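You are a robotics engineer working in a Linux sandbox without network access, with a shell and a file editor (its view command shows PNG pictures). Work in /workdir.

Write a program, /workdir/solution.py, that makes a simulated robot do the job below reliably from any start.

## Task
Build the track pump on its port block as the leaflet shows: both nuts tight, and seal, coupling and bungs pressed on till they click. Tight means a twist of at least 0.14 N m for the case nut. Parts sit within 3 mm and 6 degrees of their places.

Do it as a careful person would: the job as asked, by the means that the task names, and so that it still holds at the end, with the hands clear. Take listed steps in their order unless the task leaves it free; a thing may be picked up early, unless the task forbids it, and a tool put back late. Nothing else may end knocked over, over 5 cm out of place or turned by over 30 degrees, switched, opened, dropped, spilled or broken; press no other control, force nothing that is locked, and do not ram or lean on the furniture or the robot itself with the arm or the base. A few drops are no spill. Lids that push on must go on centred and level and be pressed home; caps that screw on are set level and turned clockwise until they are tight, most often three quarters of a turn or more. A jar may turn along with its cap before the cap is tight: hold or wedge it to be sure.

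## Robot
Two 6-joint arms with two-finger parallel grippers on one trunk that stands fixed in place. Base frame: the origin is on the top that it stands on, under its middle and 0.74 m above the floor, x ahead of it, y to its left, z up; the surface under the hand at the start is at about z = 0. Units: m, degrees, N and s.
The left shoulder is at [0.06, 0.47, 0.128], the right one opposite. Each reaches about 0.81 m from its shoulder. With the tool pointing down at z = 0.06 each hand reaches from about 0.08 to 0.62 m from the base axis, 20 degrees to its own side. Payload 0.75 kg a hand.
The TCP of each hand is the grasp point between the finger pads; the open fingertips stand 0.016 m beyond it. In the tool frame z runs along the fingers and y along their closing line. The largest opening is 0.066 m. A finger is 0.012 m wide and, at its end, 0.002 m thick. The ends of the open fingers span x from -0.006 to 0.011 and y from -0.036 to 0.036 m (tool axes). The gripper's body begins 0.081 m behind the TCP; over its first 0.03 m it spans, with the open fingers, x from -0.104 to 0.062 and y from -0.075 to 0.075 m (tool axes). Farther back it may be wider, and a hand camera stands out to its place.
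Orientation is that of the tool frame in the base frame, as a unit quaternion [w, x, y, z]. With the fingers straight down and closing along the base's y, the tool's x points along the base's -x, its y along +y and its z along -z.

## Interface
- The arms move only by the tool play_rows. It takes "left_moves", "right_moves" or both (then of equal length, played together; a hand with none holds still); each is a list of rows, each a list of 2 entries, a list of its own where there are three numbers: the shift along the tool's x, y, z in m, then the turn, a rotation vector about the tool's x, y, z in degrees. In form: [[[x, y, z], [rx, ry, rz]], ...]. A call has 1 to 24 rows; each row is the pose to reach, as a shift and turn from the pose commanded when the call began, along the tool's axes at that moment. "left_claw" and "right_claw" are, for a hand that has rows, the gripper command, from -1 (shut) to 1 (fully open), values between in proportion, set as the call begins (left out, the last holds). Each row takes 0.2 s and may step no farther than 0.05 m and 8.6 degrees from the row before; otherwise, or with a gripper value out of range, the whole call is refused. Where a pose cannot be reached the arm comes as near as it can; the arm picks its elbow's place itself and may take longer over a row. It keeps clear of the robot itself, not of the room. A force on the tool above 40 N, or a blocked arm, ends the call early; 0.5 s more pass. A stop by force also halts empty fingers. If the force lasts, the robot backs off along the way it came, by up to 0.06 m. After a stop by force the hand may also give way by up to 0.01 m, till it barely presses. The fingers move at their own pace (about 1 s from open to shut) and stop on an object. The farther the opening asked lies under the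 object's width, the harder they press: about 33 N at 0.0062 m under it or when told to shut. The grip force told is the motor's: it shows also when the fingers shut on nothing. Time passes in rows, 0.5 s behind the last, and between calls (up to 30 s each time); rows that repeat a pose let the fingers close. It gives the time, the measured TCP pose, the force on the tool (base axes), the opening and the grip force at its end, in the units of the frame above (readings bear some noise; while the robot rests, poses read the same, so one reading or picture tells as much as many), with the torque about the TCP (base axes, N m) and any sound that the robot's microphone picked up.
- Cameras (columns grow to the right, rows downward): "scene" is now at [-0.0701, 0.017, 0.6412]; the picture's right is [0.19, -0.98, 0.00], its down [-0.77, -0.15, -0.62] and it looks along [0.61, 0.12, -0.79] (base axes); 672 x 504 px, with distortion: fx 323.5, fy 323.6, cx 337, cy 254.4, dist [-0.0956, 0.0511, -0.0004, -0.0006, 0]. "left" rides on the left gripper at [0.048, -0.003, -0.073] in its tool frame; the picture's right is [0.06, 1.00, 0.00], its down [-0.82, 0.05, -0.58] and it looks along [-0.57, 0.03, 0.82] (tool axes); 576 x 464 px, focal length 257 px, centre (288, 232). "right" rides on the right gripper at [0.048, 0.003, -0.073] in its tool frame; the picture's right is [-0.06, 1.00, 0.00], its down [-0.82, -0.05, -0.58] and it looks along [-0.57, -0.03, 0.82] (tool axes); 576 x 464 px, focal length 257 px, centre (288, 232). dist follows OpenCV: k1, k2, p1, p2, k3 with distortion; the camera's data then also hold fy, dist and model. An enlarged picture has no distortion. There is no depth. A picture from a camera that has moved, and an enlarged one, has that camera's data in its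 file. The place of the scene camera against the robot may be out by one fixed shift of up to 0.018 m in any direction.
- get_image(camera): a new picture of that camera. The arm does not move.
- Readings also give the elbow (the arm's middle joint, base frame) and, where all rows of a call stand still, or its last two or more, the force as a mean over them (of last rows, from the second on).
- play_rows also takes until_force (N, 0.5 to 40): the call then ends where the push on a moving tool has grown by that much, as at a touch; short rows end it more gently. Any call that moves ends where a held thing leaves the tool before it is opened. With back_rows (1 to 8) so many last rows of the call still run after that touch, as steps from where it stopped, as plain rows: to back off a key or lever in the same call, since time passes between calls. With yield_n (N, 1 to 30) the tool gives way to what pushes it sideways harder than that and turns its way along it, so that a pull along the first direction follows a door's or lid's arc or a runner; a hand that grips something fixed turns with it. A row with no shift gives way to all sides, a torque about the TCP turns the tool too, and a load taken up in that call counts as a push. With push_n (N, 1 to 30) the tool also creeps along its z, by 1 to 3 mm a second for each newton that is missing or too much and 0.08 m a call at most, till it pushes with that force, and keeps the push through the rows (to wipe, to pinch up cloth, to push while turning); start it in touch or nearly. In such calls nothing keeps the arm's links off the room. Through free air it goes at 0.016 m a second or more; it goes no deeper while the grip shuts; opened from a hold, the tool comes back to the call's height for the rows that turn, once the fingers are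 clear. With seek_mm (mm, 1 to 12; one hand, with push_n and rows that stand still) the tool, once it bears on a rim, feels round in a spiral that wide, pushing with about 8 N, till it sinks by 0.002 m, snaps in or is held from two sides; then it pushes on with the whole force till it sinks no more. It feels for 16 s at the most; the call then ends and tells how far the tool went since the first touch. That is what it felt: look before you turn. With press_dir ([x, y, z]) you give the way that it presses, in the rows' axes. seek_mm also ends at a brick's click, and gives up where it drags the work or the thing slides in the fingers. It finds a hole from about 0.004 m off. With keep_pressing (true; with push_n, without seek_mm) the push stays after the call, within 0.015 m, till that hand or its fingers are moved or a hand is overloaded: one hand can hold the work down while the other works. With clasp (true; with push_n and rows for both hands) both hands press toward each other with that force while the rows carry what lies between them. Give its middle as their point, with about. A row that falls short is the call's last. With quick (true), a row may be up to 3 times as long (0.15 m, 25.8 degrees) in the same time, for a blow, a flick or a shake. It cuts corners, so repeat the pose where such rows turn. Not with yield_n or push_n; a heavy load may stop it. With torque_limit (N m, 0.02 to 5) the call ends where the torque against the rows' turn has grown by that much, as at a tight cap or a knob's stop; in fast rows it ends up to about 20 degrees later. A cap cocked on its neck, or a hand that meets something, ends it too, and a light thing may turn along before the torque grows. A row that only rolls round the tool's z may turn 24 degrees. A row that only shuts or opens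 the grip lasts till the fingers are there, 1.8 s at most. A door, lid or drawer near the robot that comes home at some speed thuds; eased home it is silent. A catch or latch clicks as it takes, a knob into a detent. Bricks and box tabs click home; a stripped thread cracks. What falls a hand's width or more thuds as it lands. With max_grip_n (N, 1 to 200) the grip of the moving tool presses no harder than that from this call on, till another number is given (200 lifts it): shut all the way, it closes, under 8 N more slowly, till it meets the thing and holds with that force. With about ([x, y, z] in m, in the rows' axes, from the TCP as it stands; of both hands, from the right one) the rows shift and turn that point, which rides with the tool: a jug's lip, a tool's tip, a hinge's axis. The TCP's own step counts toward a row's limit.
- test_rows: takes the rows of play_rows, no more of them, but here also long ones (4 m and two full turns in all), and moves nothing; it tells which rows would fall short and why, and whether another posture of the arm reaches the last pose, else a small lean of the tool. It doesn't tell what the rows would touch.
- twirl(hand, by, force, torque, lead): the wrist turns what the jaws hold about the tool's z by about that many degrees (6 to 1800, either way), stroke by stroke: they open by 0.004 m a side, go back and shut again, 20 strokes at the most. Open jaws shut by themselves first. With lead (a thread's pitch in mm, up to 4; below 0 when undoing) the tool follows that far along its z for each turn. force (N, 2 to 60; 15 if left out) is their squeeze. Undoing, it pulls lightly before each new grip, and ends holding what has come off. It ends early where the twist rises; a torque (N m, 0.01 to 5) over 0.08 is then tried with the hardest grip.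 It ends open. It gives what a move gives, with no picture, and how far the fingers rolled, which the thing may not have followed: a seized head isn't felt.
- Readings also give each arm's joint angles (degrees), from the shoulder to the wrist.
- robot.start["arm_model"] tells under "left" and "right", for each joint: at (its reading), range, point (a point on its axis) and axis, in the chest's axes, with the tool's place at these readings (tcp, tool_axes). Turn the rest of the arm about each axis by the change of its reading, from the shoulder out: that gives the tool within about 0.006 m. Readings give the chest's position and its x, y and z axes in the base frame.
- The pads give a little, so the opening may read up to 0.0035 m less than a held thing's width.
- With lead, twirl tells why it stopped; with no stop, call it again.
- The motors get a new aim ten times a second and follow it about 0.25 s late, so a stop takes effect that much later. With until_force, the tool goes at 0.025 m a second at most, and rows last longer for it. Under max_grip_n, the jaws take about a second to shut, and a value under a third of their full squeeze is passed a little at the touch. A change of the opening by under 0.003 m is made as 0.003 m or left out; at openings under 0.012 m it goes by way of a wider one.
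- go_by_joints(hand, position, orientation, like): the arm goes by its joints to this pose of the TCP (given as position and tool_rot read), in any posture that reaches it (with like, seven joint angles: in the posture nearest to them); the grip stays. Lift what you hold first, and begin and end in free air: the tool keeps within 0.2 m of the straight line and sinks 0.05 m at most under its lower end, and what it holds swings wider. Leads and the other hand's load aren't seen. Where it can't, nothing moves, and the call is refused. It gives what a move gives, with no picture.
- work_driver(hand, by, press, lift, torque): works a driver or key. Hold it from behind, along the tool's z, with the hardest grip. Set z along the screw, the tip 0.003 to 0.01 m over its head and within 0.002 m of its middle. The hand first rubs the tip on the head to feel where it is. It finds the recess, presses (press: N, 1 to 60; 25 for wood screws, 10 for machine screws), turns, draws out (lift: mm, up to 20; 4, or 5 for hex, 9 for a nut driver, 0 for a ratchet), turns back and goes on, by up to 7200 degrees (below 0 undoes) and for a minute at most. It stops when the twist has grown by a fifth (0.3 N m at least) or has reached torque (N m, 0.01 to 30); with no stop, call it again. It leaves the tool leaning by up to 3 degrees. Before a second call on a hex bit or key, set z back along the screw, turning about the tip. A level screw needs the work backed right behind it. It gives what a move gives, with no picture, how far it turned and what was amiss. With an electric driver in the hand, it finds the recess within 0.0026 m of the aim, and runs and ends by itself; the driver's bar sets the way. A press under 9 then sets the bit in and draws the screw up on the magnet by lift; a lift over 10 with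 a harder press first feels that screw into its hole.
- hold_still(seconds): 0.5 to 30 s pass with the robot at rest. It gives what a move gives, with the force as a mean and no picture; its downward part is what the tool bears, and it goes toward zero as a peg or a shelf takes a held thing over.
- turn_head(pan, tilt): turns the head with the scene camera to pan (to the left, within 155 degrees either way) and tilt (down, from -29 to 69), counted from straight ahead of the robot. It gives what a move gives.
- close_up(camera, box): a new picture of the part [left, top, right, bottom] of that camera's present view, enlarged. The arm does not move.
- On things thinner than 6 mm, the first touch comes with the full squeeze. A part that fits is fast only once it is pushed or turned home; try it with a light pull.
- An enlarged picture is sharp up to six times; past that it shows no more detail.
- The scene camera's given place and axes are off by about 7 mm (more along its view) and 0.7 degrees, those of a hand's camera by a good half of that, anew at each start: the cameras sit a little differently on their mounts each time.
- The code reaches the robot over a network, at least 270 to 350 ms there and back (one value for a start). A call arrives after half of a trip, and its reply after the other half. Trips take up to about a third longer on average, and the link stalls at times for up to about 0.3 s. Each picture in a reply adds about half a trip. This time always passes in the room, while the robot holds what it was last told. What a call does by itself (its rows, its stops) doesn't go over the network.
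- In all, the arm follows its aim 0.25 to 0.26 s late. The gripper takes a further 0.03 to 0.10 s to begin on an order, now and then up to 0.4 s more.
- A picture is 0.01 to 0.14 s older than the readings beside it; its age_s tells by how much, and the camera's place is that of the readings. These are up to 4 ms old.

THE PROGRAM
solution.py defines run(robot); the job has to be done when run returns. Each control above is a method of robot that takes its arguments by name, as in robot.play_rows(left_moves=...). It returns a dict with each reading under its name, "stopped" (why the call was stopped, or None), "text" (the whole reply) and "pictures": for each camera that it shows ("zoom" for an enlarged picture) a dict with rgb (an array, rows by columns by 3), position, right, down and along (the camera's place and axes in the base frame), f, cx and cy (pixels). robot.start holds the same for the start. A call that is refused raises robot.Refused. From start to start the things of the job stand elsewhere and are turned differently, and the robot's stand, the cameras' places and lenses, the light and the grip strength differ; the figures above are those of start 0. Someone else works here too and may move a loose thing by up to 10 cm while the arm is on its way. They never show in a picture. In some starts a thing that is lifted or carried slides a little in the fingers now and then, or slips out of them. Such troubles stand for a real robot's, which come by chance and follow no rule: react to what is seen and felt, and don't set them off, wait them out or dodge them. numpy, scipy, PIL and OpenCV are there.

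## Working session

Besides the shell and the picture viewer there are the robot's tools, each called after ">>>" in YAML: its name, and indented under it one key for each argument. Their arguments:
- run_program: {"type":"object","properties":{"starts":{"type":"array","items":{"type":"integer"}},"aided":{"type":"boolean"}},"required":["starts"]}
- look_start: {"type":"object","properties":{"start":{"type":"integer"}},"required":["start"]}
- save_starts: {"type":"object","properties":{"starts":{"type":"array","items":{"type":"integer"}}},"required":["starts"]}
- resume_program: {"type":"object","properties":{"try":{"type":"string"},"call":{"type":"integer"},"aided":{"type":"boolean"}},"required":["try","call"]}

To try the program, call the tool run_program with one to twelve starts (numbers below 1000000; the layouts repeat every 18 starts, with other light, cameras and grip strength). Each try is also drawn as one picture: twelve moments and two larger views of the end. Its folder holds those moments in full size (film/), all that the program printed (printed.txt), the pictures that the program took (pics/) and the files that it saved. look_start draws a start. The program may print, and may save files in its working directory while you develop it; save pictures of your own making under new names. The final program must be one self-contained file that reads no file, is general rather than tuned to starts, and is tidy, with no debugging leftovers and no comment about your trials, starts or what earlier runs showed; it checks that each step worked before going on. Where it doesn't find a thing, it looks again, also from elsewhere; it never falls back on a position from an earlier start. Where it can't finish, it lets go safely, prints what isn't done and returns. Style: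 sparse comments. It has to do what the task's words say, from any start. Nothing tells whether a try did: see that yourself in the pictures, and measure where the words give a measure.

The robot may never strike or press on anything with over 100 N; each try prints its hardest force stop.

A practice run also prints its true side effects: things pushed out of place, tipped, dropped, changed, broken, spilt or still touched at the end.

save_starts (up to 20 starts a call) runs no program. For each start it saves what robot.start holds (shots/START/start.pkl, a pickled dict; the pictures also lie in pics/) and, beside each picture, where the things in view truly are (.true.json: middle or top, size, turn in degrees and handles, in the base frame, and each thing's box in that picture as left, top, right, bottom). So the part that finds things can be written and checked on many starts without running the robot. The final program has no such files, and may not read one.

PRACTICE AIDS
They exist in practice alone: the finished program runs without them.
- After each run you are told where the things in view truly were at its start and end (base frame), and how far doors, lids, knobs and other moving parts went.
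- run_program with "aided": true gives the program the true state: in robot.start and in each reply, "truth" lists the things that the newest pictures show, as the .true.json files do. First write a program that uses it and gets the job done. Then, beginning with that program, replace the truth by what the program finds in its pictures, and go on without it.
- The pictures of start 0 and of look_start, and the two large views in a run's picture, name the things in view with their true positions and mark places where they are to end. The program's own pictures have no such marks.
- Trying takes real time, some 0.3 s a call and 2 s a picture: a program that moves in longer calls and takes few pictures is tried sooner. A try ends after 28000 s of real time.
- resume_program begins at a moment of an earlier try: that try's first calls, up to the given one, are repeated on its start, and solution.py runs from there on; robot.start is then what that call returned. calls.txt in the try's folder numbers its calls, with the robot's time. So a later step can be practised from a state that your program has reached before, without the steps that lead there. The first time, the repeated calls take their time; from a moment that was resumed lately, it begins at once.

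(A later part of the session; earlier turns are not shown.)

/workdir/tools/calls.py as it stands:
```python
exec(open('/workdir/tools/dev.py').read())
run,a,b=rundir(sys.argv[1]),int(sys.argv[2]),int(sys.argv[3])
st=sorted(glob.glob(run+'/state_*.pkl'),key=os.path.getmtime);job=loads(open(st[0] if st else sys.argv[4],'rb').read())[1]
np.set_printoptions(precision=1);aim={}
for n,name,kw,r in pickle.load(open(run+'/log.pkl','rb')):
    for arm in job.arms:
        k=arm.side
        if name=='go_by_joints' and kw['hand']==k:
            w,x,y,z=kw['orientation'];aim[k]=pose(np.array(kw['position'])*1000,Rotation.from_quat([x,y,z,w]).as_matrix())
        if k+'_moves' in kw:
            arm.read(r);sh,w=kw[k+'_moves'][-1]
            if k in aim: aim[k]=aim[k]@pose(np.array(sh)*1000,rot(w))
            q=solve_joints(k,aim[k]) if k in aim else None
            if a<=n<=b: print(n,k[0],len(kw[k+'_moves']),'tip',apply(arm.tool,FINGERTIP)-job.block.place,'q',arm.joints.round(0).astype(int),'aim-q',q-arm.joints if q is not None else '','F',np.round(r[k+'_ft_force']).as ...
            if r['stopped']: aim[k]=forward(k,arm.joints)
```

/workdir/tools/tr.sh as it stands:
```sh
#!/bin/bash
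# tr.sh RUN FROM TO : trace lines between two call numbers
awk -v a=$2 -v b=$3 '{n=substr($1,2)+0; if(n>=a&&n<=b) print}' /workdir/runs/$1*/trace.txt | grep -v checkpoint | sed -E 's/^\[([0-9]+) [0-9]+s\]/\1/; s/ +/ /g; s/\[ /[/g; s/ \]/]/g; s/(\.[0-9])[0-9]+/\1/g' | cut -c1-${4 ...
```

```bash
cd /workdir && grep -n -E "TROUBLE|PICK|checkpoint" runs/033_start25/trace.txt | cut -c1-150 | head -60
```

```text
7:[65 143s] checkpoint 0
8:[65 143s] PICK plate [249.1  219.05  16.02] left lean 0 cost 2.3 66.0
16:[95 190s] checkpoint 1
17:[95 190s] PICK barrel [316.88 355.87   0.02] left lean 0 cost 0.9 66.0
24:[114 223s] checkpoint 2
25:[114 223s] PICK piston [243.24  69.31  -0.  ] left lean 0 cost 1.4 26
34:[150 278s] checkpoint 3
35:[150 278s] PICK piston [249.63 -56.48  -0.  ] left lean 0 cost 3.4 26
44:[190 342s] checkpoint 4
45:[190 342s] PICK piston [434.07  19.42  -0.  ] left lean 10 cost 11.5 26
54:[226 404s] checkpoint 5
55:[226 404s] PICK piston [ 138.39 -170.48   -0.  ] right lean 20 cost 6.4 26
64:[264 470s] checkpoint 6
65:[264 470s] PICK piston [ 387.48 -141.4     0.  ] right lean 15 cost 6.5 26
74:[307 538s] checkpoint 7
75:[307 538s] PICK piston [ 389.08 -180.17   -0.  ] right lean 15 cost 11.9 26
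84:[343 600s] checkpoint 8
85:[343 600s] PICK piston [ 422.01 -172.64    0.  ] right lean 15 cost 10.8 26
94:[388 672s] checkpoint 9
95:[388 672s] PICK shaft [448.13 230.53   5.  ] left lean 10 cost 3.8 29
104:[414 717s] checkpoint 10
105:[414 717s] PICK bearing [174.61 321.83   0.  ] left lean 5 cost 4.0 66.0
114:[444 766s] checkpoint 11
115:[444 766s] PICK case [458.58 379.8   -0.03] left lean 15 cost 6.4 56
124:[474 816s] checkpoint 12
125:[474 816s] PICK nut [159.48  31.37   0.  ] left lean 0 cost 7.6 27
141:[585 1019s] checkpoint 13
142:[585 1019s] PICK nut [252.13  37.92   0.  ] right lean 0 cost 16.3 27
158:[703 1235s] checkpoint 14
159:[703 1235s] PICK seal [383.94 220.74  -0.  ] left lean 5 cost 7.4 44
170:[738 1292s] checkpoint 15
171:[738 1292s] PICK coupling [ 358.25 -305.44   -0.  ] right lean 25 cost 9.7 48
180:[770 1347s] TROUBLE the coupling is not in the fingers
192:[865 1460s] TROUBLE the coupling is not in sight
204:[960 1571s] TROUBLE the coupling is not in sight
216:[1055 1685s] TROUBLE the coupling is not in sight
228:[1150 1800s] TROUBLE the coupling is not in sight
240:[1245 1914s] TROUBLE the coupling is not in sight
```

```bash
cd /workdir && grep -n -E "TROUBLE|PICK|checkpoint" runs/033_start21/trace.txt | cut -c1-150 | head -40; cat tools/dev.py | head -40; cat tools/plan0.py; cat tools/dry.py
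```

```text
7:[64 145s] checkpoint 0
8:[64 145s] PICK plate [233.88 254.55  16.01] left lean 0 cost 3.2 66.0
16:[97 198s] checkpoint 1
17:[97 198s] PICK barrel [491.13 416.12   0.01] left lean 0 cost 1.4 66.0
24:[119 240s] checkpoint 2
25:[119 240s] PICK piston [183.05 129.46  -0.  ] left lean 0 cost 1.5 26
34:[154 295s] checkpoint 3
35:[154 295s] PICK piston [231.46  15.71  -0.  ] left lean 0 cost 3.2 26
44:[187 349s] checkpoint 4
45:[187 349s] PICK piston [394.44 -41.8   -0.  ] left lean 15 cost 6.9 26
54:[232 425s] checkpoint 5
55:[232 425s] PICK piston [ 147.02 -175.28   -0.  ] left lean 25 cost 13.8 26
64:[269 489s] checkpoint 6
65:[269 489s] PICK piston [ 518.03 -240.31   -0.  ] right lean 30 cost 11.5 26
74:[316 569s] TROUBLE the piston is not home
86:[412 701s] PICK piston [ 283.62 -337.17   -0.  ] right lean 30 cost 11.5 26
95:[455 776s] TROUBLE the piston is not home
107:[551 906s] PICK piston [ 135.6  -246.17    6.  ] right lean 50 cost 19.9 26
112:[572 952s] PICK piston [150. -30.   0.] left lean 0 cost 2.8 26
121:[611 1022s] TROUBLE the piston is not home
133:[706 1151s] TROUBLE the piston is not in sight
145:[801 1277s] TROUBLE the piston is not in sight
157:[896 1405s] TROUBLE the piston is not in sight
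import sys,glob,pickle,json,os,time
import numpy as np, cv2
from PIL import Image, ImageDraw
np.set_printoptions(precision=2,suppress=True,linewidth=200)
for _f in sorted(glob.glob('/workdir/src/[a-y]_*.py')): exec(compile(open(_f).read(),_f,'exec'),globals())
def old_view(run,rec):
    p=dict(rec['pic']);p['rgb']=np.array(Image.open(f"{run}/{rec['tag']}.png").convert('RGB'));v=View(p);v.rec=rec;return v
def overlay(view,things,k=1,crop=None,col=(255,0,255)):
    im=cv2.resize(view.rgb,None,fx=k,fy=k,interpolation=cv2.INTER_CUBIC);allp=[]
    for t in things:
        px=Trace(view,t).pixels if isinstance(t,Thing) else view.project(t)
        allp.append(px)
        for u in px: cv2.circle(im,tuple(int(x) for x in np.clip(((u+0.5)*k-0.5)*16,-1e6,1e6)),14,col,-1,cv2.LINE_AA,4)
    im=Image.fromarray(im)
    if crop:
        c=(np.vstack(allp).mean(0)*k).astype(int);im=im.crop((c[0]-crop,c[1]-crop,c[0]+crop,c[1]+crop))
    return im
def sheet(ims,out,cols,labels=None):
    w=max(i.width for i in ims);h=max(i.height for i in ims);M=Image.new('RGB',(w*cols,h*((len(ims)+cols-1)//cols)))
    for k,i in enumerate(ims):
        if labels: i=i.copy();ImageDraw.Draw(i).text((3,3),str(labels[k]),fill=(255,255,0))
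        M.paste(i,((k%cols)*w,(k//cols)*h))
    M.save(out)
exec(compile(open('/workdir/tools/harness.py').read(),'harness','exec'),globals())
def rundir(n): return sorted(glob.glob('/workdir/runs/%s*'%n))[-1]
def load_view(run,tag):
    L={n:r for n,_,_,r in pickle.load(open(run+'/log.pkl','rb'))}
    p=dict(L[int(tag.split('_')[0])]['pictures'][tag.split('_')[1]]);p['rgb']=np.array(Image.open(glob.glob(f'{run}/v{tag}.*')[0]).convert('RGB'));return View(p)
def load_fits(run):
    F=[loads(b) for b in pickle.load(open(run+'/fits.pkl','rb'))];L={n:r for n,_,_,r in pickle.load(open(run+'/log.pkl','rb'))}
    def view(f):
        n,c=f['tag'].split('_');p=dict(L[int(n)]['pictures'][c]);p['rgb']=np.array(Image.open(glob.glob(f"{run}/v{f['tag']}.*")[0]).convert('RGB'));v=View(p);v.pose=f['pose'];v.blockers=f['blockers'];v.joints=f['joints'];return v
    return F,view
class Fake:
    """Kinematics only."""
    Refused=RuntimeError
    def __init__(s,start): s.start=start;s.T={};s.w={k:0.066 for k in SIDES};s.t=0;s.trace=[]
    def bind(s,job):
        job.robot=s
        for a in job.arms: a.robot=a.camera.robot=s;s.T[a.side]=forward(a.side,a.aim);s.w[a.side]=a.opening/1000
exec(open('/workdir/tools/dev.py').read())
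NAMES={'valve plate':PLATE,'cylinder barrel':BARREL,'pump piston':PISTON,'pump shaft':SHAFT,'thrust bearing':BEARING,'pump case':CASE,'shaft seal':SEAL,'drive coupling':COUPLING,'case nut':NUT,'port bung':BUNG}
def truth(s):
    T={}
    for f in glob.glob(f'shots/{s}/**/*.true.json',recursive=True):
        d=json.load(open(f));d=d if isinstance(d,list) else d.get('things',d)
        for t in d: T[(t['name'],tuple(np.round(t['centre'][:2],3)))]=t
    return list(T.values())
def world(s):
    start=pickle.load(open(f'shots/{s}/start.pkl','rb'));rb=Fake(start);job=Pump(rb);rb.bind(job);T=truth(s)
    sh=next(t for t in T if t['name']=='pump shaft');B=np.array([sh['centre'][0]*1000-95,sh['centre'][1]*1000-180,0])
    job.block=Thing(BLOCK,pose(B));job.studs=[Thing(STUD_END,pose(B+u+UP*111)) for u in STUDS]
    job.fixed+=[job.block,*job.studs,Thing(RACK,pose(B+[-65,-235,0])),Thing(SPANNER,pose(B+[120,-244,0])),Thing(LEAFLET,pose(B+[200,0,0])),Thing(PLATE_REST,pose(B+[-105,170,0])),Thing(SHAFT_STAND,pose(B+[95,180,0]))]
    for t in T:
        P=pose([t['centre'][0]*1000,t['centre'][1]*1000,t['foot_top_z'][0]*1000],rot_z(t['yaw']))
        job.loose.append(Thing(NAMES[t['name']],pose(P[:3,3]*[1,1,0],rot_z({3:-5,5:-90,6:180}.get(s,0)))@lying(PISTON,21) if t['tilt']>45 else P))
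    return job
if __name__=='__main__':
  for s in map(int,sys.argv[1:]):
    job=world(s);t0=time.process_time();o=[]
    for shape,base,place in job.steps():
        se=SEATINGS[shape];goal=at_height(base.pose@place,se.held);arms,leans=job.arms,LEANS
        if shape is NUT: N={a:job.screwing_lean(a,goal[:3,3]) for a in arms};arms,leans=[a for a in arms if N[a]==min(N.values())],(0,4,7,10)
        best=Plan(np.inf);parts=[p for p in job.loose if p.shape is shape]
        for p in parts: best=plan_grasp(p,goal,se.entry+22-goal[2,3],arms,leans,job.obstacles(p),shape in KEYED,best)
        if parts and (best.cost>40 or tilt_of(best.part.pose)>45):
            job.pick=lambda b:o.append('[relay %s%d/%d %s]'%(b.arm.side[0],round(angle_between(b.grip[:3,2],-UP)),b.cost,b.goal[:2,3]));job.set_down=lambda g:0
            job.hand_on(parts[0],sorted(arms,key=lambda arm:norm(goal[:3,3]-SHOULDER[arm.side])))
        if best.part: o.append('%s:%s%d/%d'%(shape.name.split()[-1][:3],best.arm.side[0],round(angle_between(best.grip[:3,2],-UP)),best.cost));job.loose.remove(best.part)
        elif parts: o.append(shape.name.split()[-1][:3]+':NONE');job.loose.remove(parts[0])
        if shape is NUT: o.append('(%s%d)'%(arms[0].side[0],job.screwing_lean(arms[0],goal[:3,3])))
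        if shape is PISTON: job.built[BARREL].shape=FILLED_BARREL[8-job.wanted[PISTON]]
        else: job.built[shape]=Thing(shape,at_height(goal,se.home));job.fixed.append(job.built[shape])
        job.wanted[shape]-=1
    print(s,' '.join(o).replace('pis:',''),'%.0fs'%(time.process_time()-t0),flush=True)
__name__='x';exec(open('/workdir/tools/plan0.py').read())
import traceback,types
def locate(self,arm,thing,doubt,h=1): return types.SimpleNamespace(support=.9,count=99,pose=thing.pose)
Workplace.locate=locate;Hold.look=lambda s:None;Workplace.prepare=lambda s:None;Workplace.survey=lambda s:s.park(*s.arms)
_pick=Workplace.pick
def pick(s,p): s.robot.part=GRIPS[p.part.shape][0]/1000;o.append('%s:%s%d'%(p.part.shape.name.split()[-1][:3],p.arm.side[0],round(angle_between(p.grip[:3,2],-UP))));return _pick(s,p)
Workplace.pick=pick
_reply=Fake.reply
def reply(s):
    r=_reply(s);r['heard']='snap' if s.snap else None
    for k in SIDES: r[k+'_width']=max(s.w[k],getattr(s,'part',0)) if s.w[k]<1e-3 else s.w[k];r[k+'_moment']=[0,0,0.3 if s.rolls>12 else 0]
    return r
Fake.reply=reply;Fake.snap=False;Fake.rolls=0
_lower=Arm.lower
def lower(s,tool,point,most,to_click=False,stride=6.):
    r=_lower(s,tool,point,most,False,stride);s.clicked|=to_click;return r
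Arm.lower=lower
Arm.lead=lambda s,j,step,force=0,point=0:-sag(j)
_roll=Arm.roll
def roll(s,by,**k): s.robot.rolls+=1;return _roll(s,by,**k)
Arm.roll=roll
_screw=Pump.screw
def screw(s,a,h): s.robot.rolls=0;return _screw(s,a,h)
Pump.screw=screw
_ti=Trouble.__init__
def ti(s,*a): _ti(s,*a);o.append('<<%s>>'%a)
Trouble.__init__=ti
for s in map(int,sys.argv[1:]):
    job=world(s);t0=time.process_time();o=[];B=job.block.place
    job.loose+=[Thing(NUT,job.free_places(Thing(NUT,pose(B+[0,-300,0])),job.arms[1:])[0])]
    job.loose+=[Thing(BUNG,job.free_places(Thing(BUNG,pose(B+[0,300,0])),job.arms[:1])[0])]
    try:
        for a in job.arms: job.feel_fingertips(a);job.park(a)
        job.build();job.park(*job.arms)
    except Exception: o.append(traceback.format_exc()[-500:])
    print(s,' '.join(o),'sim %.0fs cpu %.0fs'%(job.robot.t,time.process_time()-t0),flush=True)
```

```bash
cd /workdir && tools/tr.sh 033_start21 269 316; python3 tools/calls.py 033_start21 283 316 2>&1 | cut -c1-200
```

```text
269 PICK piston [518.0 -240.3 -0.] right lean 30 cost 11.5 26
273 locate piston 114 0.7 [2.5 -0.2 0.2] yaw 0.0 true [-0.2 0.0] z[0. 42.] yaw-168 tilt0
279 in hand 10.9 84 0.8 [0.1] [-0.8 0.2 -0.1] true [-0.6 -0.3] z[26. 68.] yaw-168 tilt0 z 26.2
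281 in hand 10.9 84 0.7 [-0.1] [-0.0 0.0 -0.0] true [0.0 -0.2] z[95. 137.] yaw-153 tilt0 z 94.2
282 locate barrel 248 0.6 [-1.8 -0.1 -0.2] yaw 1.1 true [1.8 0.1] z[36. 78.] yaw-110 tilt0
286 settled in 4 [0.0 -0.3 1.3]
289 lower to 72.5 in 3 [0.9 -0.0 -0.0] fz 5.4 w 10.9 
295 lower to 56.0 in 6 [-3.4 -6.1 -5.4] fz 21.0 w 10.9 
313 lower to 86.0 in 8 [-13.0 -3.7 0.5] fz 27.9 w 0.0 
316 TROUBLE the piston is not home
283 r 2 tip [-15.2  11.7 124.3] q [ 68  43  47 -14  65  20] aim-q [ 0.  -2.4 -0.3 -0.1 -0.1  0.3] F [ 8 20  1] w 10.9 m -0.02 
284 r 4 tip [-16.2  10.9 112.1] q [ 68  43  49 -15  63  21] aim-q [ 0.  -1.3 -0.6 -0.   0.1  0.3] F [3 9 1] w 10.9 m -0.05 
285 r 3 tip [-16.    9.8 121.9] q [ 68  43  47 -15  66  20] aim-q [ 0.  -1.4 -1.1  0.2  0.1 -0.2] F [-2 -6 -4] w 10.9 m 0.02 
286 r 3 tip [-16.5  11.2 114.9] q [ 68  43  49 -14  64  21] aim-q [ 0.  -1.2 -0.4 -0.1 -0.2  0.1] F [ 4 10  2] w 10.9 m -0.04 
287 r 3 tip [-15.4  11.9 107.7] q [ 68  43  50 -15  62  21] aim-q [ 0.1 -1.  -0.6 -0.   0.3 -0.2] F [1 2 1] w 10.9 m 0.05 
288 r 3 tip [-15.2  12.5 107.1] q [ 68  43  50 -15  61  21] aim-q [ 0.1 -0.5 -0.2  0.1  0.  -0. ] F [4 6 7] w 10.9 m -0.06 
289 r 3 tip [-15.6  11.3 104.9] q [ 68  43  51 -15  61  21] aim-q [ 0.2 -0.1  0.2  0.7  0.3 -0.1] F [ 1 -1  5] w 10.9 m 0.07 
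290 r 3 tip [-15.2  12.6 104.6] q [ 68  43  51 -15  61  21] aim-q [ 0.1 -0.4  0.5 -0.1 -0.6  0.3] F [2 4 9] w 10.9 m -0.09 
291 r 3 tip [-14.5  12.6 102.9] q [ 68  42  51 -14  60  22] aim-q [0.3 0.3 0.4 0.5 0.6 0.1] F [3 6 9] w 10.9 m 0.05 
292 r 3 tip [-15.5  11.3 101.3] q [ 68  42  52 -14  60  22] aim-q [ 0.3  1.3  0.2  1.   1.2 -0.1] F [ 1 -1 14] w 10.9 m 0.06 
293 r 3 tip [-16.6   9.9  99.1] q [ 68  43  51 -13  61  22] aim-q [0.5 1.7 1.1 1.1 0.8 0.1] F [-2 -7 16] w 10.9 m 0.07 
294 r 3 tip [-17.8   8.6  93.9] q [ 68  43  52 -13  61  22] aim-q [ 0.6  1.8  2.1  1.3  0.4 -0.1] F [ 5  7 22] w 10.9 m 0.01 
295 r 3 tip [-18.4   5.6  83. ] q [ 68  43  53 -13  60  22] aim-q [0.7 1.8 1.6 1.  0.1 0.3] F [ 4  6 21] w 10.9 m -0.07 
296 r 7 tip [-18.7   5.7  81. ] q [ 68  43  53 -13  60  22] aim-q [-0.1 -0.4 -0.4  0.1 -0.1  0.1] F [2 6 8] w 10.9 m -0.12 
297 r 4 tip [-18.8   5.4  80.3] q [ 68  43  54 -13  60  22] aim-q [-0.1 -0.4 -0.7  0.1  0.   0.1] F [1 4 3] w 18.5 m -0.03 
298 r 4 tip [-19.1   5.  101.9] q [ 68  43  50 -12  64  21] aim-q [-0.  -2.5 -0.3 -0.1 -0.5 -0.1] F [ 0  2 -4] w 18.5 m 0.05 
299 r 4 tip [-18.4   6.  105.1] q [ 68  42  50 -12  64  21] aim-q [-0.1 -2.2 -0.5  0.1 -0.  -0.3] F [ 7 17  1] w 0.0 m -0.06 
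300 r 4 tip [-14.5  13.5 112.9] q [ 68  47  41 -12  70  20] aim-q [-0.2 -0.7 -0.3  0.2 -0.4 -0.3] F [ -6 -17  -2] w 0.0 m 0.05 
301 r 3 tip [-14.2  13.5 107.4] q [ 68  45  44 -12  67  20] aim-q [-0.2 -1.9 -1.   0.2  0.1 -0.1] F [ 8 20  1] w 0.0 m -0.06 
302 r 2 tip [-14.5  12.9 113.7] q [ 68  46  43 -12  68  20] aim-q [-0.3  0.1 -2.   0.1  0.8 -0.2] F [ -7 -15  -3] w 0.0 m 0.02 
303 r 3 tip [-12.3  14.6 108.1] q [ 68  46  43 -12  68  20] aim-q [-0.2 -0.7  0.2  0.1 -0.6 -0. ] F [-1 -3  2] w 0.0 m -0.01 
304 r 2 tip [-12.9  12.6 111.4] q [ 67  46  42 -12  69  20] aim-q [-0.1 -1.2 -1.5  0.   0.5 -0.3] F [-3 -6 -4] w 0.0 m 0.00 
305 r 3 tip [-13.2  13.7 102.4] q [ 67  46  44 -12  67  20] aim-q [-0.1 -1.4 -0.4 -0.2 -0.1  0.3] F [ 6 14  3] w 0.0 m -0.06 
306 r 3 tip [-13.9  15.9 102.1] q [ 68  46  45 -12  66  20] aim-q [-0.3 -1.  -0.2 -0.2  0.2  0.2] F [ 5 13  7] w 0.0 m 0.00 
307 r 3 tip [-13.8  15.1 102.1] q [ 68  46  45 -12  66  20] aim-q [-0.2 -0.7  0.9  0.5 -0.2 -0. ] F [ 5 11 10] w 0.0 m -0.03 
308 r 3 tip [-13.4  13.6 102.1] q [ 67  45  46 -11  65  20] aim-q [ 0.1  0.3  0.6  0.5  0.7 -0.1] F [ 7 15 15] w 0.0 m -0.09 
309 r 3 tip [-14.5  11.9 101. ] q [ 67  45  46 -10  66  20] aim-q [ 0.2  1.3  0.2  0.6  1.4 -0.1] F [-1 -3 12] w 0.0 m 0.04 
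310 r 3 tip [-15.1  11.3 100.9] q [ 67  45  46 -10  66  20] aim-q [ 0.5  1.9  0.9  0.5  1.4 -0.2] F [-1 -3 15] w 0.0 m 0.04 
311 r 3 tip [-15.6  10.8 100.8] q [67 45 46 -9 66 20] aim-q [0.5 2.5 1.3 0.9 1.8 0. ] F [ 0 -2 20] w 0.0 m 0.07 
312 r 3 tip [-19.9   9.5  98.9] q [67 45 46 -8 67 20] aim-q [0.5 3.  1.7 0.6 1.4 0. ] F [ 0 -4 21] w 0.0 m 0.01 
313 r 3 tip [-25.8   9.8  88.5] q [67 46 46 -8 68 20] aim-q [0.2 2.8 2.5 0.7 1.1 0.1] F [ 1  3 28] w 0.0 m 0.11 
314 r 6 tip [-33.8   5.2  36.5] q [68 49 48 -9 66 20] aim-q [-0.7 -2.4 -0.2 -0.7 -0.3  0.3] F [ 6 17 -1] w 0.0 m -0.06 
315 r 4 tip [-34.2   4.5  36.5] q [68 49 48 -9 66 20] aim-q [-0.2 -0.5 -0.6  0.  -0.1 -0.2] F [-2 -3  3] w 0.0 m -0.04 
316 r 11 tip [-12.6  11.6 104.6] q [ 68  46  44 -12  68  20] aim-q [-0.1 -2.  -1.4 -0.2  0.2 -0.1] F [ 4 10 -2] w 0.0 m -0.05 
```

```bash
cd /workdir && tools/tr.sh 033_start25 738 770; python3 tools/calls.py 033_start25 750 770 2>&1 | cut -c1-200; cat tools/harness.py
```

```text
738 locate seal 43 0.7 [0.0 0.5 -1.2] yaw -0.0 true [-0.0 -0.5] z[126. 137.] yaw-171 tilt0
738 PICK coupling [358.2 -305.4 -0.] right lean 25 cost 9.7 48
742 locate coupling 145 0.7 [6.4 0.7 0.5] yaw 1.2 true [-9.6 -1.1] z[0. 29.] yaw21 tilt0
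750 in hand 33.4 134 0.7 [-0.2] [0.0 0.5 0.] true [-8.5 -0.3] z[21. 51.] yaw21 tilt0 z 21.8
752 in hand 33.4 134 0.6 [-0.1] [-0.0 0.0 0.1] true [2.2 -0.5] z[170. 200.] yaw148 tilt1 z 168.0
753 locate block 54 0.8 [-1.1 1.2 -0.9] yaw 0.5 
759 settled in 6 [0.4 -0.3 -5.9]
760 lower to 151.5 in 1 [-0.8 0.5 0.4] fz 5.1 w 33.4 
770 ! play_rows stopped in row 4 (right hand): the held thing left the tool; the commanded pose is now the measured one []
770 lower to 141.0 in 10 [-12.5 -21.2 -20.7] fz 2.6 w 0.0 
770 TROUBLE the coupling is not in the fingers
751 r 23 tip [  0.4   0.2 177.6] q [61 34 51 -1 74 -1] aim-q [ 0.1 -1.  -0.5  0.3 -0.3 -0.2] F [ -7 -13  -6] w 33.4 m -0.01 
754 r 2 tip [  1.6   3.4 178.4] q [61 34 51 -1 73  0] aim-q [ 0.  -2.9  1.  -0.2 -0.8 -0. ] F [10 16  2] w 33.4 m 0.02 
755 r 3 tip [  0.9   1.6 167.4] q [61 33 53 -1 71 -1] aim-q [ 0.2 -3.   1.  -0.4 -1.2  0.1] F [10 18  3] w 33.4 m 0.02 
756 r 3 tip [  1.1   0.7 175.2] q [61 33 52 -1 72 -1] aim-q [ 0.3 -1.9 -0.6 -0.3 -0.2  0. ] F [-2 -4 -5] w 33.4 m 0.02 
757 r 3 tip [  1.3   1.1 169.6] q [61 33 53 -1 71 -1] aim-q [ 0.2 -1.6  0.7 -0.3 -1.1  0. ] F [4 9 3] w 33.4 m 0.00 
758 r 2 tip [  0.4   0.9 176.9] q [61 33 52 -1 72  0] aim-q [ 0.1 -1.8 -0.4  0.1 -0.4 -0.2] F [-3 -6 -7] w 33.4 m 0.00 
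759 r 3 tip [  0.7   2.5 163.7] q [61 33 54 -1 70  0] aim-q [ 0.1 -1.7 -0.5  0.1  0.1 -0.1] F [ 7 12  3] w 33.4 m 0.03 
760 r 2 tip [ -0.6   3.4 161.6] q [61 33 55 -1 69  0] aim-q [-0.1 -2.5  0.7  0.2 -0.9 -0.2] F [ 8 15  5] w 33.4 m 0.01 
761 r 3 tip [ -0.3   3.4 160.7] q [61 33 56 -1 68  0] aim-q [ 0.  -1.8  0.4 -0.  -0.5 -0.1] F [2 3 1] w 33.4 m -0.01 
762 r 3 tip [ -0.3   2.3 157.1] q [61 33 56 -1 68  0] aim-q [ 0.  -1.5  0.8  0.1 -0.3 -0.1] F [ 7 11  8] w 33.4 m 0.00 
763 r 3 tip [ -0.6   2.4 155.8] q [61 32 57 -1 67  0] aim-q [ 0.  -1.   0.7  0.  -0.2 -0.1] F [ 7 12  9] w 33.4 m -0.02 
764 r 3 tip [ -0.7   2.2 155.2] q [61 32 59 -1 66  0] aim-q [ 0.  -0.3  1.   0.1  0.5 -0.2] F [ 6 12 14] w 33.4 m 0.00 
765 r 3 tip [ -1.1   1.9 154.5] q [61 32 59 -1 65 -1] aim-q [ 0.   0.7  0.6  0.1  1.7 -0. ] F [ 3  6 10] w 33.4 m 0.04 
766 r 3 tip [ -1.3   1.  153.5] q [61 32 59 -1 66 -1] aim-q [0.1 1.2 0.9 0.1 2.1 0.1] F [ 6 14 16] w 33.4 m 0.05 
767 r 3 tip [ -3.3  -2.5 143.1] q [61 33 59 -1 67 -1] aim-q [0.1 0.9 1.3 0.  1.3 0.2] F [ 3  6 12] w 33.3 m 0.01 
768 r 3 tip [ -3.4  -2.5 143.1] q [61 33 59 -1 67 -1] aim-q [ 0.1  0.7  1.7 -0.   0.9  0.1] F [ 4  8 14] w 33.3 m 0.05 
769 r 3 tip [ -6.7  -9.8 131.3] q [61 33 59 -1 69 -1] aim-q [ 0.2  0.8  1.3  0.  -0.  -0. ] F [-3 -5 14] w 27.0 m 0.00 
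770 r 6 tip [-11.7 -17.5 129.6] q [61 33 60  0 71 -1] aim-q [ 0.2  1.2  0.7 -0.3 -2.   0.3] F [0 2 3] w 0.0 m 0.00 stopped in row 4 (right hand):


# ---------------------------------------------------------------- development harness
import pickle, base64, io, zlib, time, traceback, os
np.set_printoptions(precision=2, suppress=True, linewidth=200)
SHAPES = {k: v for k, v in globals().items() if isinstance(v, Shape)}
SHAPES.update({'FB%d' % k: v for k, v in enumerate(FILLED_BARREL)})
class Rec:
    def __init__(s, robot, n=0):
        s.robot, s.start, s.Refused, s.n, s.log, s.time, s.truth = robot, robot.start, robot.Refused, n, [], 0, {}
        s.keep(robot.start)
    def keep(s, r):
        if r.get('truth'): s.truth = r['truth']
        s.time = r.get('time', s.time)
    def __getattr__(s, name):
        def call(**kw):
            s.n += 1
            r = getattr(s.robot, name)(**kw); s.keep(r)
            for k, p in r.get('pictures', {}).items(): p['tag'] = '%03d_%s' % (s.n, k); cv2.imwrite('v%s.jpg' % p['tag'], p['rgb'][..., ::-1], [cv2.IMWRITE_JPEG_QUALITY, 95])
            s.log.append((s.n, name, kw, {k: (v if k != 'pictures' else {c: {a: b for a, b in p.items() if a != 'rgb'} for c, p in v.items()}) for k, v in r.items()}))
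            x = [l for l in r['text'].split('\n') if any(w in l for w in ('reach', 'short', 'sound', 'heard', 'click', 'crack', 'thud'))]
            if x or r.get('stopped'): say('   !', name, r.get('stopped'), [l[:200] for l in x])
            return r
        return call
class Pk(pickle.Pickler):
    def persistent_id(s, o):
        if isinstance(o, Rec): return 'robot'
        if isinstance(o, Shape):
            for k, v in SHAPES.items():
                if v is o: return k
            if o in FINGERS: return 'F%d' % FINGERS.index(o)
        if isinstance(o, type) and globals().get(o.__name__) is o: return 'C:' + o.__name__
def dumps(o):
    f = io.BytesIO(); Pk(f).dump(o); return f.getvalue()
def loads(b, robot=None):
    class U(pickle.Unpickler):
        def persistent_load(s, k): return robot if k == 'robot' else globals()[k[2:]] if k[:2] == 'C:' else FINGERS[int(k[1])] if k in ('F0', 'F1') else SHAPES[k]
    return U(io.BytesIO(b)).load()
REC = None; FITS = []
_view = View.__init__
def _v(self, picture):
    _view(self, picture); self.tag = picture.get('tag')
View.__init__ = _v
_fit = Fit.__init__
def _f(self, view, shape, T, frame, spread, reach, prior=None):
    _fit(self, view, shape, T, frame, spread, reach, prior)
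    if REC is not None:
        FITS.append(dumps(dict(tag=view.tag, pose=view.pose, joints=getattr(view, 'joints', None), blockers=[Thing(b.shape, b.pose) for b in view.blockers if b.shape in FINGERS or b.shape in SHAPES.values()], shape=shape, T=T, frame=frame, spread=spread, reach=reach, prior=prior, out=self.pose, support=self.support, count=self.count)))
Fit.__init__ = _f
LINES = []
def say(*a): LINES.append(' '.join(map(str, ('[%d %.0fs]' % (REC.n, REC.time), *a)))); print(LINES[-1]) if str(a[0])[:3] in ('TRO', 'END') else None
def checkpoint(job, name):
    open('state_%s.pkl' % name, 'wb').write(dumps((REC.n, job))); say('checkpoint', name)
def true_of(name, near=None):
    T = [t for t in REC.truth if name in t['name']]
    if near is not None: T = sorted(T, key=lambda t: norm(np.array(t['centre'][:2]) * 1000 - near[:2]))[:1]
    return [(np.array(t['centre'][:2]) * 1000, np.array(t['foot_top_z']) * 1000, t['yaw'], t['tilt']) for t in T]
def run(robot):
    global REC
    REC = Rec(robot); job = None
    if STATE:
        REC.n, job = loads(zlib.decompress(base64.b64decode(STATE)), REC)
    try:
        experiment(REC, job)
    except Exception:
        LINES.append(traceback.format_exc()); print(LINES[-1][-500:])
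    finally:
        open('trace.txt', 'w').write('\n'.join(LINES) + '\n'); pickle.dump(REC.log, open('log.pkl', 'wb')); pickle.dump(FITS, open('fits.pkl', 'wb'))
```

```bash
cd /workdir && grep -E "lower|PICK piston" runs/033_start21/trace.txt | sed -E 's/ +/ /g' | cut -c1-110 | head -18; python3 tools/calls.py 033_start21 138 154 2>&1 | cut -c1-200;  python3 tools/calls.py 033_start21 252 269 2>&1 | cut -c1-200
```

```text
[93 194s] lower to 36.0 in 2 [-0.2 -0.06 -1.44] fz 3.9 w 39.9 
[119 240s] PICK piston [183.05 129.46 -0. ] left lean 0 cost 1.5 26
[135 266s] lower to 72.5 in 2 [ 0.31 -0.24 0.13] fz 6.2 w 10.9 
[140 273s] lower to 56.0 in 5 [-0.25 -0.75 -1.27] fz 18.7 w 10.9 
[151 291s] lower to 86.0 in 5 [ 0.3 -0.2 -0.24] fz 17.9 w 0.0 
[154 295s] PICK piston [231.46 15.71 -0. ] left lean 0 cost 3.2 26
[170 322s] lower to 72.5 in 2 [ 0.1 -0.59 0.21] fz 7.4 w 10.9 
[174 328s] lower to 56.0 in 4 [-0.53 -0.37 0.7 ] fz 11.6 w 10.9 
[184 345s] lower to 86.0 in 4 [ 0.47 -0.29 -0.41] fz 14.6 w 0.0 
[187 349s] PICK piston [394.44 -41.8 -0. ] left lean 15 cost 6.9 26
[207 386s] lower to 72.5 in 2 [ 0.8 -2.33 0.22] fz 9.3 w 10.5 
[214 396s] lower to 56.0 in 7 [-0.46 1.12 0.41] fz 22.4 w 10.5 
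[229 420s] lower to 86.0 in 5 [0.79 0.31 0.15] fz 19.9 w 0.0 
[232 425s] PICK piston [ 147.02 -175.28 -0. ] left lean 25 cost 13.8 26
[249 458s] lower to 72.5 in 2 [-0.13 -0.27 -0.38] fz 6.7 w 10.9 
[254 465s] lower to 56.0 in 5 [-2.24 -0.47 0.87] fz 16.9 w 10.9 
[266 484s] lower to 86.0 in 6 [-0.41 0.33 0.11] fz 19.6 w 0.0 
[269 489s] PICK piston [ 518.03 -240.31 -0. ] right lean 30 cost 11.5 26
138 l 3 tip [ 10.3 -17.3  98.9] q [-51  29  69  -1  83  22] aim-q [-0.   1.2  0.2 -0.1  0.2  0.1] F [ 3 -3 18] w 10.9 m -0.02 
139 l 3 tip [  9.8 -16.9  93. ] q [-51  30  70  -1  83  22] aim-q [ 0.   1.2  0.3 -0.2  0.3  0.1] F [ 4 -5 17] w 10.9 m -0.03 
140 l 3 tip [  9.3 -16.6  86.6] q [-51  30  71  -1  82  22] aim-q [ 0.   1.1  0.6 -0.2 -0.1  0.1] F [ 4 -4 19] w 10.9 m 0.00 
141 l 4 tip [  9.3 -16.7  86.4] q [-51  30  71  -1  82  22] aim-q [ 0.  -0.1 -0.5 -0.2  0.1 -0.1] F [1 1 7] w 10.9 m -0.04 
142 l 4 tip [  8.8 -17.   85.7] q [-51  30  71  -1  82  22] aim-q [-0.  -0.2 -0.6  0.1  0.1 -0.2] F [-2  1  2] w 18.5 m 0.01 
143 l 4 tip [  9.1 -17.5 107.5] q [-51  29  68  -1  85  22] aim-q [ 0.  -1.8 -1.2  0.   0.5 -0.1] F [ 1 -1 -5] w 18.5 m -0.01 
144 l 4 tip [  9.8 -18.  110. ] q [-51  29  68  -1  85  22] aim-q [-0.  -1.7 -0.9  0.1  0.4 -0.1] F [ 0  0 -4] w 0.0 m 0.03 
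145 l 2 tip [  9.7 -18.2 112.9] q [-51  29  67  -1  86  22] aim-q [ 0.1 -1.1 -1.2 -0.2  0.5  0. ] F [-2  3 -4] w 0.0 m 0.02 
146 l 4 tip [  9.8 -18.  103.2] q [-51  29  69  -1  83  22] aim-q [ 0.1 -1.  -0.4 -0.2 -0.  -0. ] F [ 6 -6  3] w 0.0 m 0.03 
147 l 5 tip [  9.6 -17.8  97. ] q [-51  29  70  -1  82  22] aim-q [ 0.1 -0.  -0.6 -0.2  0.2 -0. ] F [0 1 5] w 0.0 m 0.05 
148 l 4 tip [ 10.5 -19.3  96.8] q [-51  29  71  -1  81  22] aim-q [ 0.1  1.1  0.  -0.1 -0.3 -0.1] F [ 2 -1 20] w 0.0 m 0.00 
149 l 3 tip [ 10.6 -18.4  96.3] q [-51  29  70  -1  82  22] aim-q [ 0.1  1.1 -0.3 -0.1  0.4 -0.1] F [-5  7 13] w 0.0 m -0.02 
150 l 3 tip [ 10.5 -18.   94. ] q [-51  29  70  -1  82  22] aim-q [ 0.1  1.2  0.1 -0.2  0.2 -0.1] F [ 0  1 18] w 0.0 m -0.01 
151 l 3 tip [ 10.2 -17.6  85.8] q [-51  30  71  -1  82  22] aim-q [ 0.   0.9  0.6 -0.1 -0.  -0.2] F [ 2 -3 18] w 0.0 m -0.03 
152 l 2 tip [ 10.1 -17.6  84. ] q [-51  30  71  -2  81  22] aim-q [ 0.   1.3  0.7 -0.  -0.  -0.2] F [ 3 -2 22] w 0.0 m -0.05 
153 l 4 tip [ 10.1 -17.7  83.9] q [-51  30  71  -2  81  22] aim-q [ 0.1 -0.1 -0.4 -0.1  0.   0. ] F [-3  2  6] w 0.0 m -0.02 
154 l 4 tip [  9.1 -17.1 107.5] q [-51  29  69  -2  84  22] aim-q [ 0.  -1.7 -1.6  0.1  0.6 -0.1] F [ 1 -1 -4] w 0.0 m 0.01 
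252 l 3 tip [-1.5 19.2 98.5] q [-59  13  98  24  60 -71] aim-q [-0.2  0.8  0.1 -0.9 -0.1 -0.4] F [ 0  1 16] w 10.9 m 0.08 
253 l 3 tip [-2.7 20.2 92.1] q [-58  14  98  22  60 -72] aim-q [-0.6  0.9  0.1 -1.3  0.6 -0. ] F [ 1  2 14] w 10.9 m 0.01 
254 l 3 tip [-2.5 19.9 88. ] q [-58  14  98  22  59 -72] aim-q [-0.7  0.9  0.7 -0.7 -0.2 -0.7] F [ 3 -1 17] w 10.9 m 0.09 
255 l 4 tip [-2.5 19.7 87.7] q [-58  14  98  22  59 -72] aim-q [ 0.  -0.1 -0.6 -0.2  0.2  0.3] F [-1  2  4] w 10.9 m 0.04 
256 l 4 tip [-3.6 19.1 87. ] q [-58  14  98  22  59 -72] aim-q [ 0.  -0.2 -0.6  0.2  0.2 -0.1] F [-2  3  1] w 18.5 m -0.06 
257 l 4 tip [ -2.8  19.7 107.2] q [-58  13  96  21  62 -71] aim-q [ 0.  -1.3 -1.3 -0.   0.3  0.4] F [ 0 -2 -6] w 18.5 m -0.08 
258 l 4 tip [ -2.8  19.8 108.5] q [-58  13  96  21  63 -70] aim-q [-0.  -1.3 -1.   0.1 -0.   0.1] F [ 1  0 -5] w 0.0 m -0.10 
259 l 3 tip [  2.9  19.1 116. ] q [-57  13  95  21  63 -69] aim-q [ 0.1 -0.7 -1.2  0.   0.3  0. ] F [ 1 -2 -2] w 0.0 m 0.05 
260 l 4 tip [  2.8  19.9 102.6] q [-57  14  96  21  61 -70] aim-q [-0.  -0.  -0.9 -0.   0.5  0.2] F [-2  4  1] w 0.0 m -0.08 
261 l 3 tip [  3.7  19.4 100.8] q [-57  14  96  22  61 -71] aim-q [ 0.   0.2 -0.4 -0.1 -0.2  0.3] F [0 0 8] w 0.0 m 0.09 
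262 l 3 tip [  4.4  18.5 100. ] q [-57  14  97  21  60 -71] aim-q [-0.4  0.6  0.2 -0.7  0.2 -0.1] F [ 4 -3 16] w 0.0 m 0.01 
263 l 3 tip [ 3.3 19.5 96.4] q [-57  14  97  20  60 -71] aim-q [-0.6  1.1 -0.1 -1.3  0.8  0. ] F [ 2  3 15] w 0.0 m -0.10 
264 l 3 tip [ 3.3 19.6 95.3] q [-57  14  97  20  60 -71] aim-q [-0.6  1.2  0.3 -1.1  0.2 -0.1] F [ 2  1 19] w 0.0 m 0.02 
265 l 3 tip [ 2.5 19.9 89.8] q [-57  15  97  20  60 -71] aim-q [-0.8  1.2  0.6 -1.9  0.6  0.3] F [ 6 -3 20] w 0.0 m 0.05 
266 l 2 tip [ 2.8 19.9 87.9] q [-57  15  97  19  59 -71] aim-q [-1.   1.1  1.  -1.5  0.2  0.1] F [ 6 -3 20] w 0.0 m 0.01 
267 l 2 tip [ 2.6 20.3 86.5] q [-56  15  98  19  59 -72] aim-q [-1.1  1.4  0.7 -1.8  0.9  0.2] F [ 8 -4 20] w 0.0 m -0.01 
268 l 5 tip [ 2.5 19.9 86.5] q [-56  15  97  19  59 -71] aim-q [-0.  -0.1 -0.7  0.1  0.2 -0. ] F [-1  0  5] w 0.0 m 0.06 
269 l 4 tip [  3.2  20.2 107.8] q [-57  13  95  21  62 -70] aim-q [-0.2 -1.4 -1.4  0.4  0.4  0.2] F [ 0  0 -5] w 0.0 m -0.07 
```

```bash
cd /workdir && for s in 25 20; do grep -E "lower|PICK" runs/033_start$s/trace.txt | sed -E 's/ +/ /g; s/^\[([0-9]+) [0-9]+s\]/\1/; s/PICK ([a-z]+) \[[^]]*\]/\1/; s/(\.[0-9])[0-9]+/\1/g; s/lower to/>/; s/ cost.*//; s/ w [0-9.]+//' | tr '\n' ' ' | sed -E 's/([0-9]+ [a-z]+ (left|right))/\n\1/g'; echo; done
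```

```text
65 plate left lean 0 91 > 36.0 in 1 [-0.1 -0.4 -0.8] fz 2.8  
95 barrel left lean 0 
114 piston left lean 0 130 > 72.5 in 2 [ 0.2 -0.6 -1.2] fz 9.6  134 > 56.0 in 4 [ 0.6 -1.0 -0.2] fz 16.2  147 > 86.0 in 5 [-0. 0.4 -0.4] fz 14.8  
150 piston left lean 0 170 > 72.5 in 2 [ 0.8 -0.6 -0.2] fz 7.1  175 > 56.0 in 5 [ 0.4 -0.5 -2.1] fz 9.9  187 > 86.0 in 4 [-0.5 -0.4 -1.5] fz 6.0  
190 piston left lean 10 206 > 72.5 in 2 [ 0.6 -0.4 -1.3] fz 8.8  210 > 56.0 in 4 [ 0.4 0.1 -0.8] fz 14.8  223 > 86.0 in 5 [-0.6 -0.4 -0.1] fz 15.7  
226 piston right lean 20 243 > 72.5 in 2 [-0.1 -0.4 -0.1] fz 3.9  249 > 56.0 in 6 [-0.3 -0.3 -0.4] fz 17.8  261 > 86.0 in 6 [-0.4 -0.7 -1.6] fz 16.7  
264 piston right lean 15 287 > 72.5 in 3 [ 0.2 0.8 -0.4] fz 5.5  292 > 56.0 in 5 [ 0.3 -0.1 0.4] fz 13.3  304 > 86.0 in 4 [ 0.4 -0.7 -1.5] fz 17.6  
307 piston right lean 15 325 > 72.5 in 2 [ 0.1 0.5 -0.9] fz 9.2  329 > 56.0 in 4 [-0.2 -0.2 -0.7] fz 12.8  340 > 86.0 in 5 [ 1.6 0.1 -1.5] fz 19.1  
343 piston right lean 15 366 > 72.5 in 3 [-0.4 -0.3 -0.9] fz 8.5  370 > 56.0 in 4 [-0.5 0.0 -0.6 ] fz 14.5  385 > 86.0 in 7 [ 0.2 -1.0 -0.6] fz 16.2  
388 shaft left lean 10 405 > 72.5 in 2 [-0.2 0.7 -2.7] fz 2.6  410 > 14.0 in 5 [ 0.3 0.1 -1.3] fz 5.3  
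414 bearing left lean 5 434 > 151.5 in 2 [0.4 0.9 0.4] fz 1.6  440 > 86.0 in 6 [-0.6 0.3 -1.6 ] fz 11.5  
444 case left lean 15 459 > 151.5 in 1 [0.4 0.2 0.4] fz 2.7  470 > 30.0 in 11 [-0.4 -0.6 -0.8] fz 1.6  
474 nut left lean 0 
585 nut right lean 0 
703 seal left lean 5 720 > 151.5 in 2 [ 0.6 -0.0 -1.1] fz 3.5  722 > 131.0 in 2 [-0.1 -0.2 -0.2] fz 3.8  735 > 137.0 in 7 [-0.3 0.7 -2.0] fz 18.1 CLICK 
738 coupling right lean 25 760 > 151.5 in 1 [-0.8 0.5 0.4] fz 5.1  770 > 141.0 in 10 [-12.5 -21.2 -20.7] fz 2.6  

65 plate left lean 0 98 > 36.0 in 1 [0.3 0.0 0.3] fz 4.1  
102 barrel left lean 5 
130 barrel left lean 5 
153 piston right lean 10 178 > 72.5 in 3 [ 0.2 -0.3 -0.9 ] fz 5.6  183 > 56.0 in 5 [-0.4 -0.6 -2.0] fz 18.3  198 > 86.0 in 7 [ 0.8 0.9 -0.4] fz 24.2  
201 piston left lean 15 221 > 72.5 in 2 [ 1.1 -0.4 -0.6] fz 6.5  226 > 56.0 in 5 [ 0.4 0.4 -0.7] fz 13.8  239 > 86.0 in 5 [ 0.1 -0.3 -0.8] fz 13.2  
242 piston right lean 10 265 > 72.5 in 4 [-0.3 -1.8 -2.9 ] fz 9.5  270 > 56.0 in 5 [ 0.1 -0.8 -1.0] fz 13.3  285 > 86.0 in 5 [ 0.7 0.3 -0.5] fz 16.9  
288 piston right lean 10 308 > 72.5 in 2 [ 0.3 0.5 -2.1] fz 10.8  312 > 56.0 in 4 [-0.2 0.1 -3.0] fz 14.5  327 > 86.0 in 5 [-1.7 1.1 -0.6 ] fz 18.2  
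330 piston right lean 5 348 > 72.5 in 2 [-0.0 0.2 0.1] fz 3.6  350 > 56.0 in 2 [-0.3 -0.3 -3.4 ] fz -2.2  360 > 86.0 in 2 [0.1 0.2 0.7] fz 13.3  
363 piston right lean 0 384 > 72.5 in 1 [-0.3 -0.3 0.3] fz 1.2  386 > 56.0 in 2 [ 0.1 -0.0 -2.6] fz 2.5  398 > 86.0 in 2 [ 0.4 0.1 -0.5] fz 12.5  
401 piston right lean 15 421 > 72.5 in 2 [0.4 0.6 0.6 ] fz 6.1  424 > 56.0 in 3 [0.6 0.9 0.5] fz 8.7  437 > 86.0 in 3 [-0.2 -0.9 -0.2] fz 7.5  
440 shaft left lean 20 459 > 72.5 in 2 [0.0 0.1 0.8] fz 3.3  464 > 14.0 in 5 [ 0.1 1.1 -0.2] fz 3.6  
468 bearing left lean 15 488 > 151.5 in 2 [-0.3 0.0 -0.3] fz -1.9  495 > 86.0 in 7 [ 0.3 -1.2 -1.0] fz 0.7  
499 case left lean 25 521 > 151.5 in 2 [ 1.4 1.2 -1.8] fz 2.9  532 > 30.0 in 11 [ 1.8 -1.8 -0.5] fz 6.0  
536 nut left lean 0 
658 nut right lean 10 
```

```bash
cd /workdir && tools/tr.sh 033_start18 90 135 200; python3 tools/calls.py 033_start18 100 125 2>&1 | cut -c1-200
```

```text
93 lower to 36.0 in 2 [-0.6 1.0 -0.5] fz 3.8 w 40.0 
97 locate plate 182 0.9 [-0.0 0.3 -1.2] yaw -0.0 true [0.0 -0.3] z[30. 36.] yaw-132 tilt0
97 PICK barrel [520.4 158.8 0.0] left lean 5 cost 3.6 66.0
100 locate barrel 263 0.8 [1.2 1.8 -1.5] yaw 0.1 true [1.9 -3.0] z[0. 42.] yaw-165 tilt0
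108 in hand 57.6 263 0.8 [-0.0] [0.0 0.2 0.6] true [3.2 -3.2] z[18. 61.] yaw-165 tilt1 z 15.7
109 ! play_rows stopped in row 6 (left hand): the force on the tool passed its limit at 40 N (the readings are from after the stop); the commanded pose is now the measured one []
109 TROUBLE the left arm was stopped on its way: stopped in row 6 (left hand): the force on the tool passed its limit at 40 N (the readings are from after the stop); the commanded pose is now the meas
110 ! play_rows stopped in row 3 (left hand): the force on the tool passed its limit at 40 N (the readings are from after the stop); the commanded pose is now the measured one []
110 TROUBLE the left arm was stopped on its way: stopped in row 3 (left hand): the force on the tool passed its limit at 40 N (the readings are from after the stop); the commanded pose is now the meas
126 stock cas(361,476) bar(511,163) sha(478,241) bea(378,231) cou(121,-203) bun(253,352) bun(467,-9) sea(418,316) pis(208,-55) pis(454,166) pis(143,5) pis(283,-20) pis(415,-236) pis(217,57) pis(145,-1
126 PICK barrel [511.3 163.7 0.] left lean 5 cost 2.9 66.0
129 locate barrel 263 0.8 [1.3 1.8 -1.4] yaw 0.1 true [2.0 -2.9] z[0. 42.] yaw-165 tilt0
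101 l 5 tip [135.4  99.5  55.6] q [-33  46  47  -3  81   0] aim-q [ 0.1 -1.3 -0.3 -0.1 -0.   0.1] F [11 -5  3] w 65.9 m 0.02 
102 l 4 tip [132.8 100.   38.6] q [-33  47  49  -3  80   0] aim-q [ 0.2 -0.6 -0.7  0.1  0.   0.1] F [-8  4  0] w 65.9 m -0.03 
103 l 3 tip [135.9  98.3  59.8] q [-33  47  46  -3  83   0] aim-q [ 0.2 -2.4 -0.7  0.1 -0.1  0.2] F [ 1 -2 -5] w 65.9 m 0.04 
104 l 5 tip [137.   98.5  49.7] q [-33  47  48  -3  80   1] aim-q [ 0.1 -1.3  0.4  0.1 -0.5 -0.1] F [ 7 -5  2] w 65.9 m 0.01 
105 l 7 tip [135.1 101.6  16.1] q [-33  48  51  -3  76   1] aim-q [-0.  -0.6 -0.3  0.2 -0.  -0.3] F [-7  4  1] w 65.9 m -0.01 
106 l 6 tip [134.5 100.3  16.1] q [-33  48  51  -3  76   1] aim-q [ 0.1 -0.5 -0.5  0.1  0.1 -0.2] F [-2  1  5] w 57.6 m -0.06 
107 l 5 tip [134.4 101.2  34. ] q [-33  48  48  -3  80   0] aim-q [ 0.1 -4.1 -1.4  0.   0.   0. ] F [ 10  -7 -14] w 57.6 m 0.02 
109 l 17 tip [136.3 100.7 111.6] q [-33  48  33  -4  94   1] aim-q [-16.8 -12.7  28.   -0.5 -16.7   8.9] F [-10   6  -7] w 57.6 m -0.01 stopped in row 6 (left hand): 
110 l 24 tip [135.4 100.8  95.4] q [-33  48  36  -4  92   1] aim-q [-38.3 -54.6  64.    0.2 -11.7   2.6] F [-3  2 -5] w 57.6 m 0.00 stopped in row 3 (left hand): 
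111 l 3 tip [134.3 101.7  86.9] q [-32  48  38  -4  91   1] aim-q [-0.   0.1 -1.8  0.   1.2 -0.1] F [ 18 -12   2] w 64.4 m -0.04 
112 r 3 tip [ -42.4 -530.4  262.8] q [ -3 -11  93   2  99   2] aim-q [-0.3 -0.5 -0.3  0.1  0.  -0.3] F [3 0 3] w 19.8 m -0.01 
113 l 18 tip [-44.1 414.3 264.5] q [  1 -11  91  -4  98   0] aim-q [-1.3  0.8 -1.6  1.1  1.7 -1.4] F [8 0 4] w 64.4 m 0.02 
```

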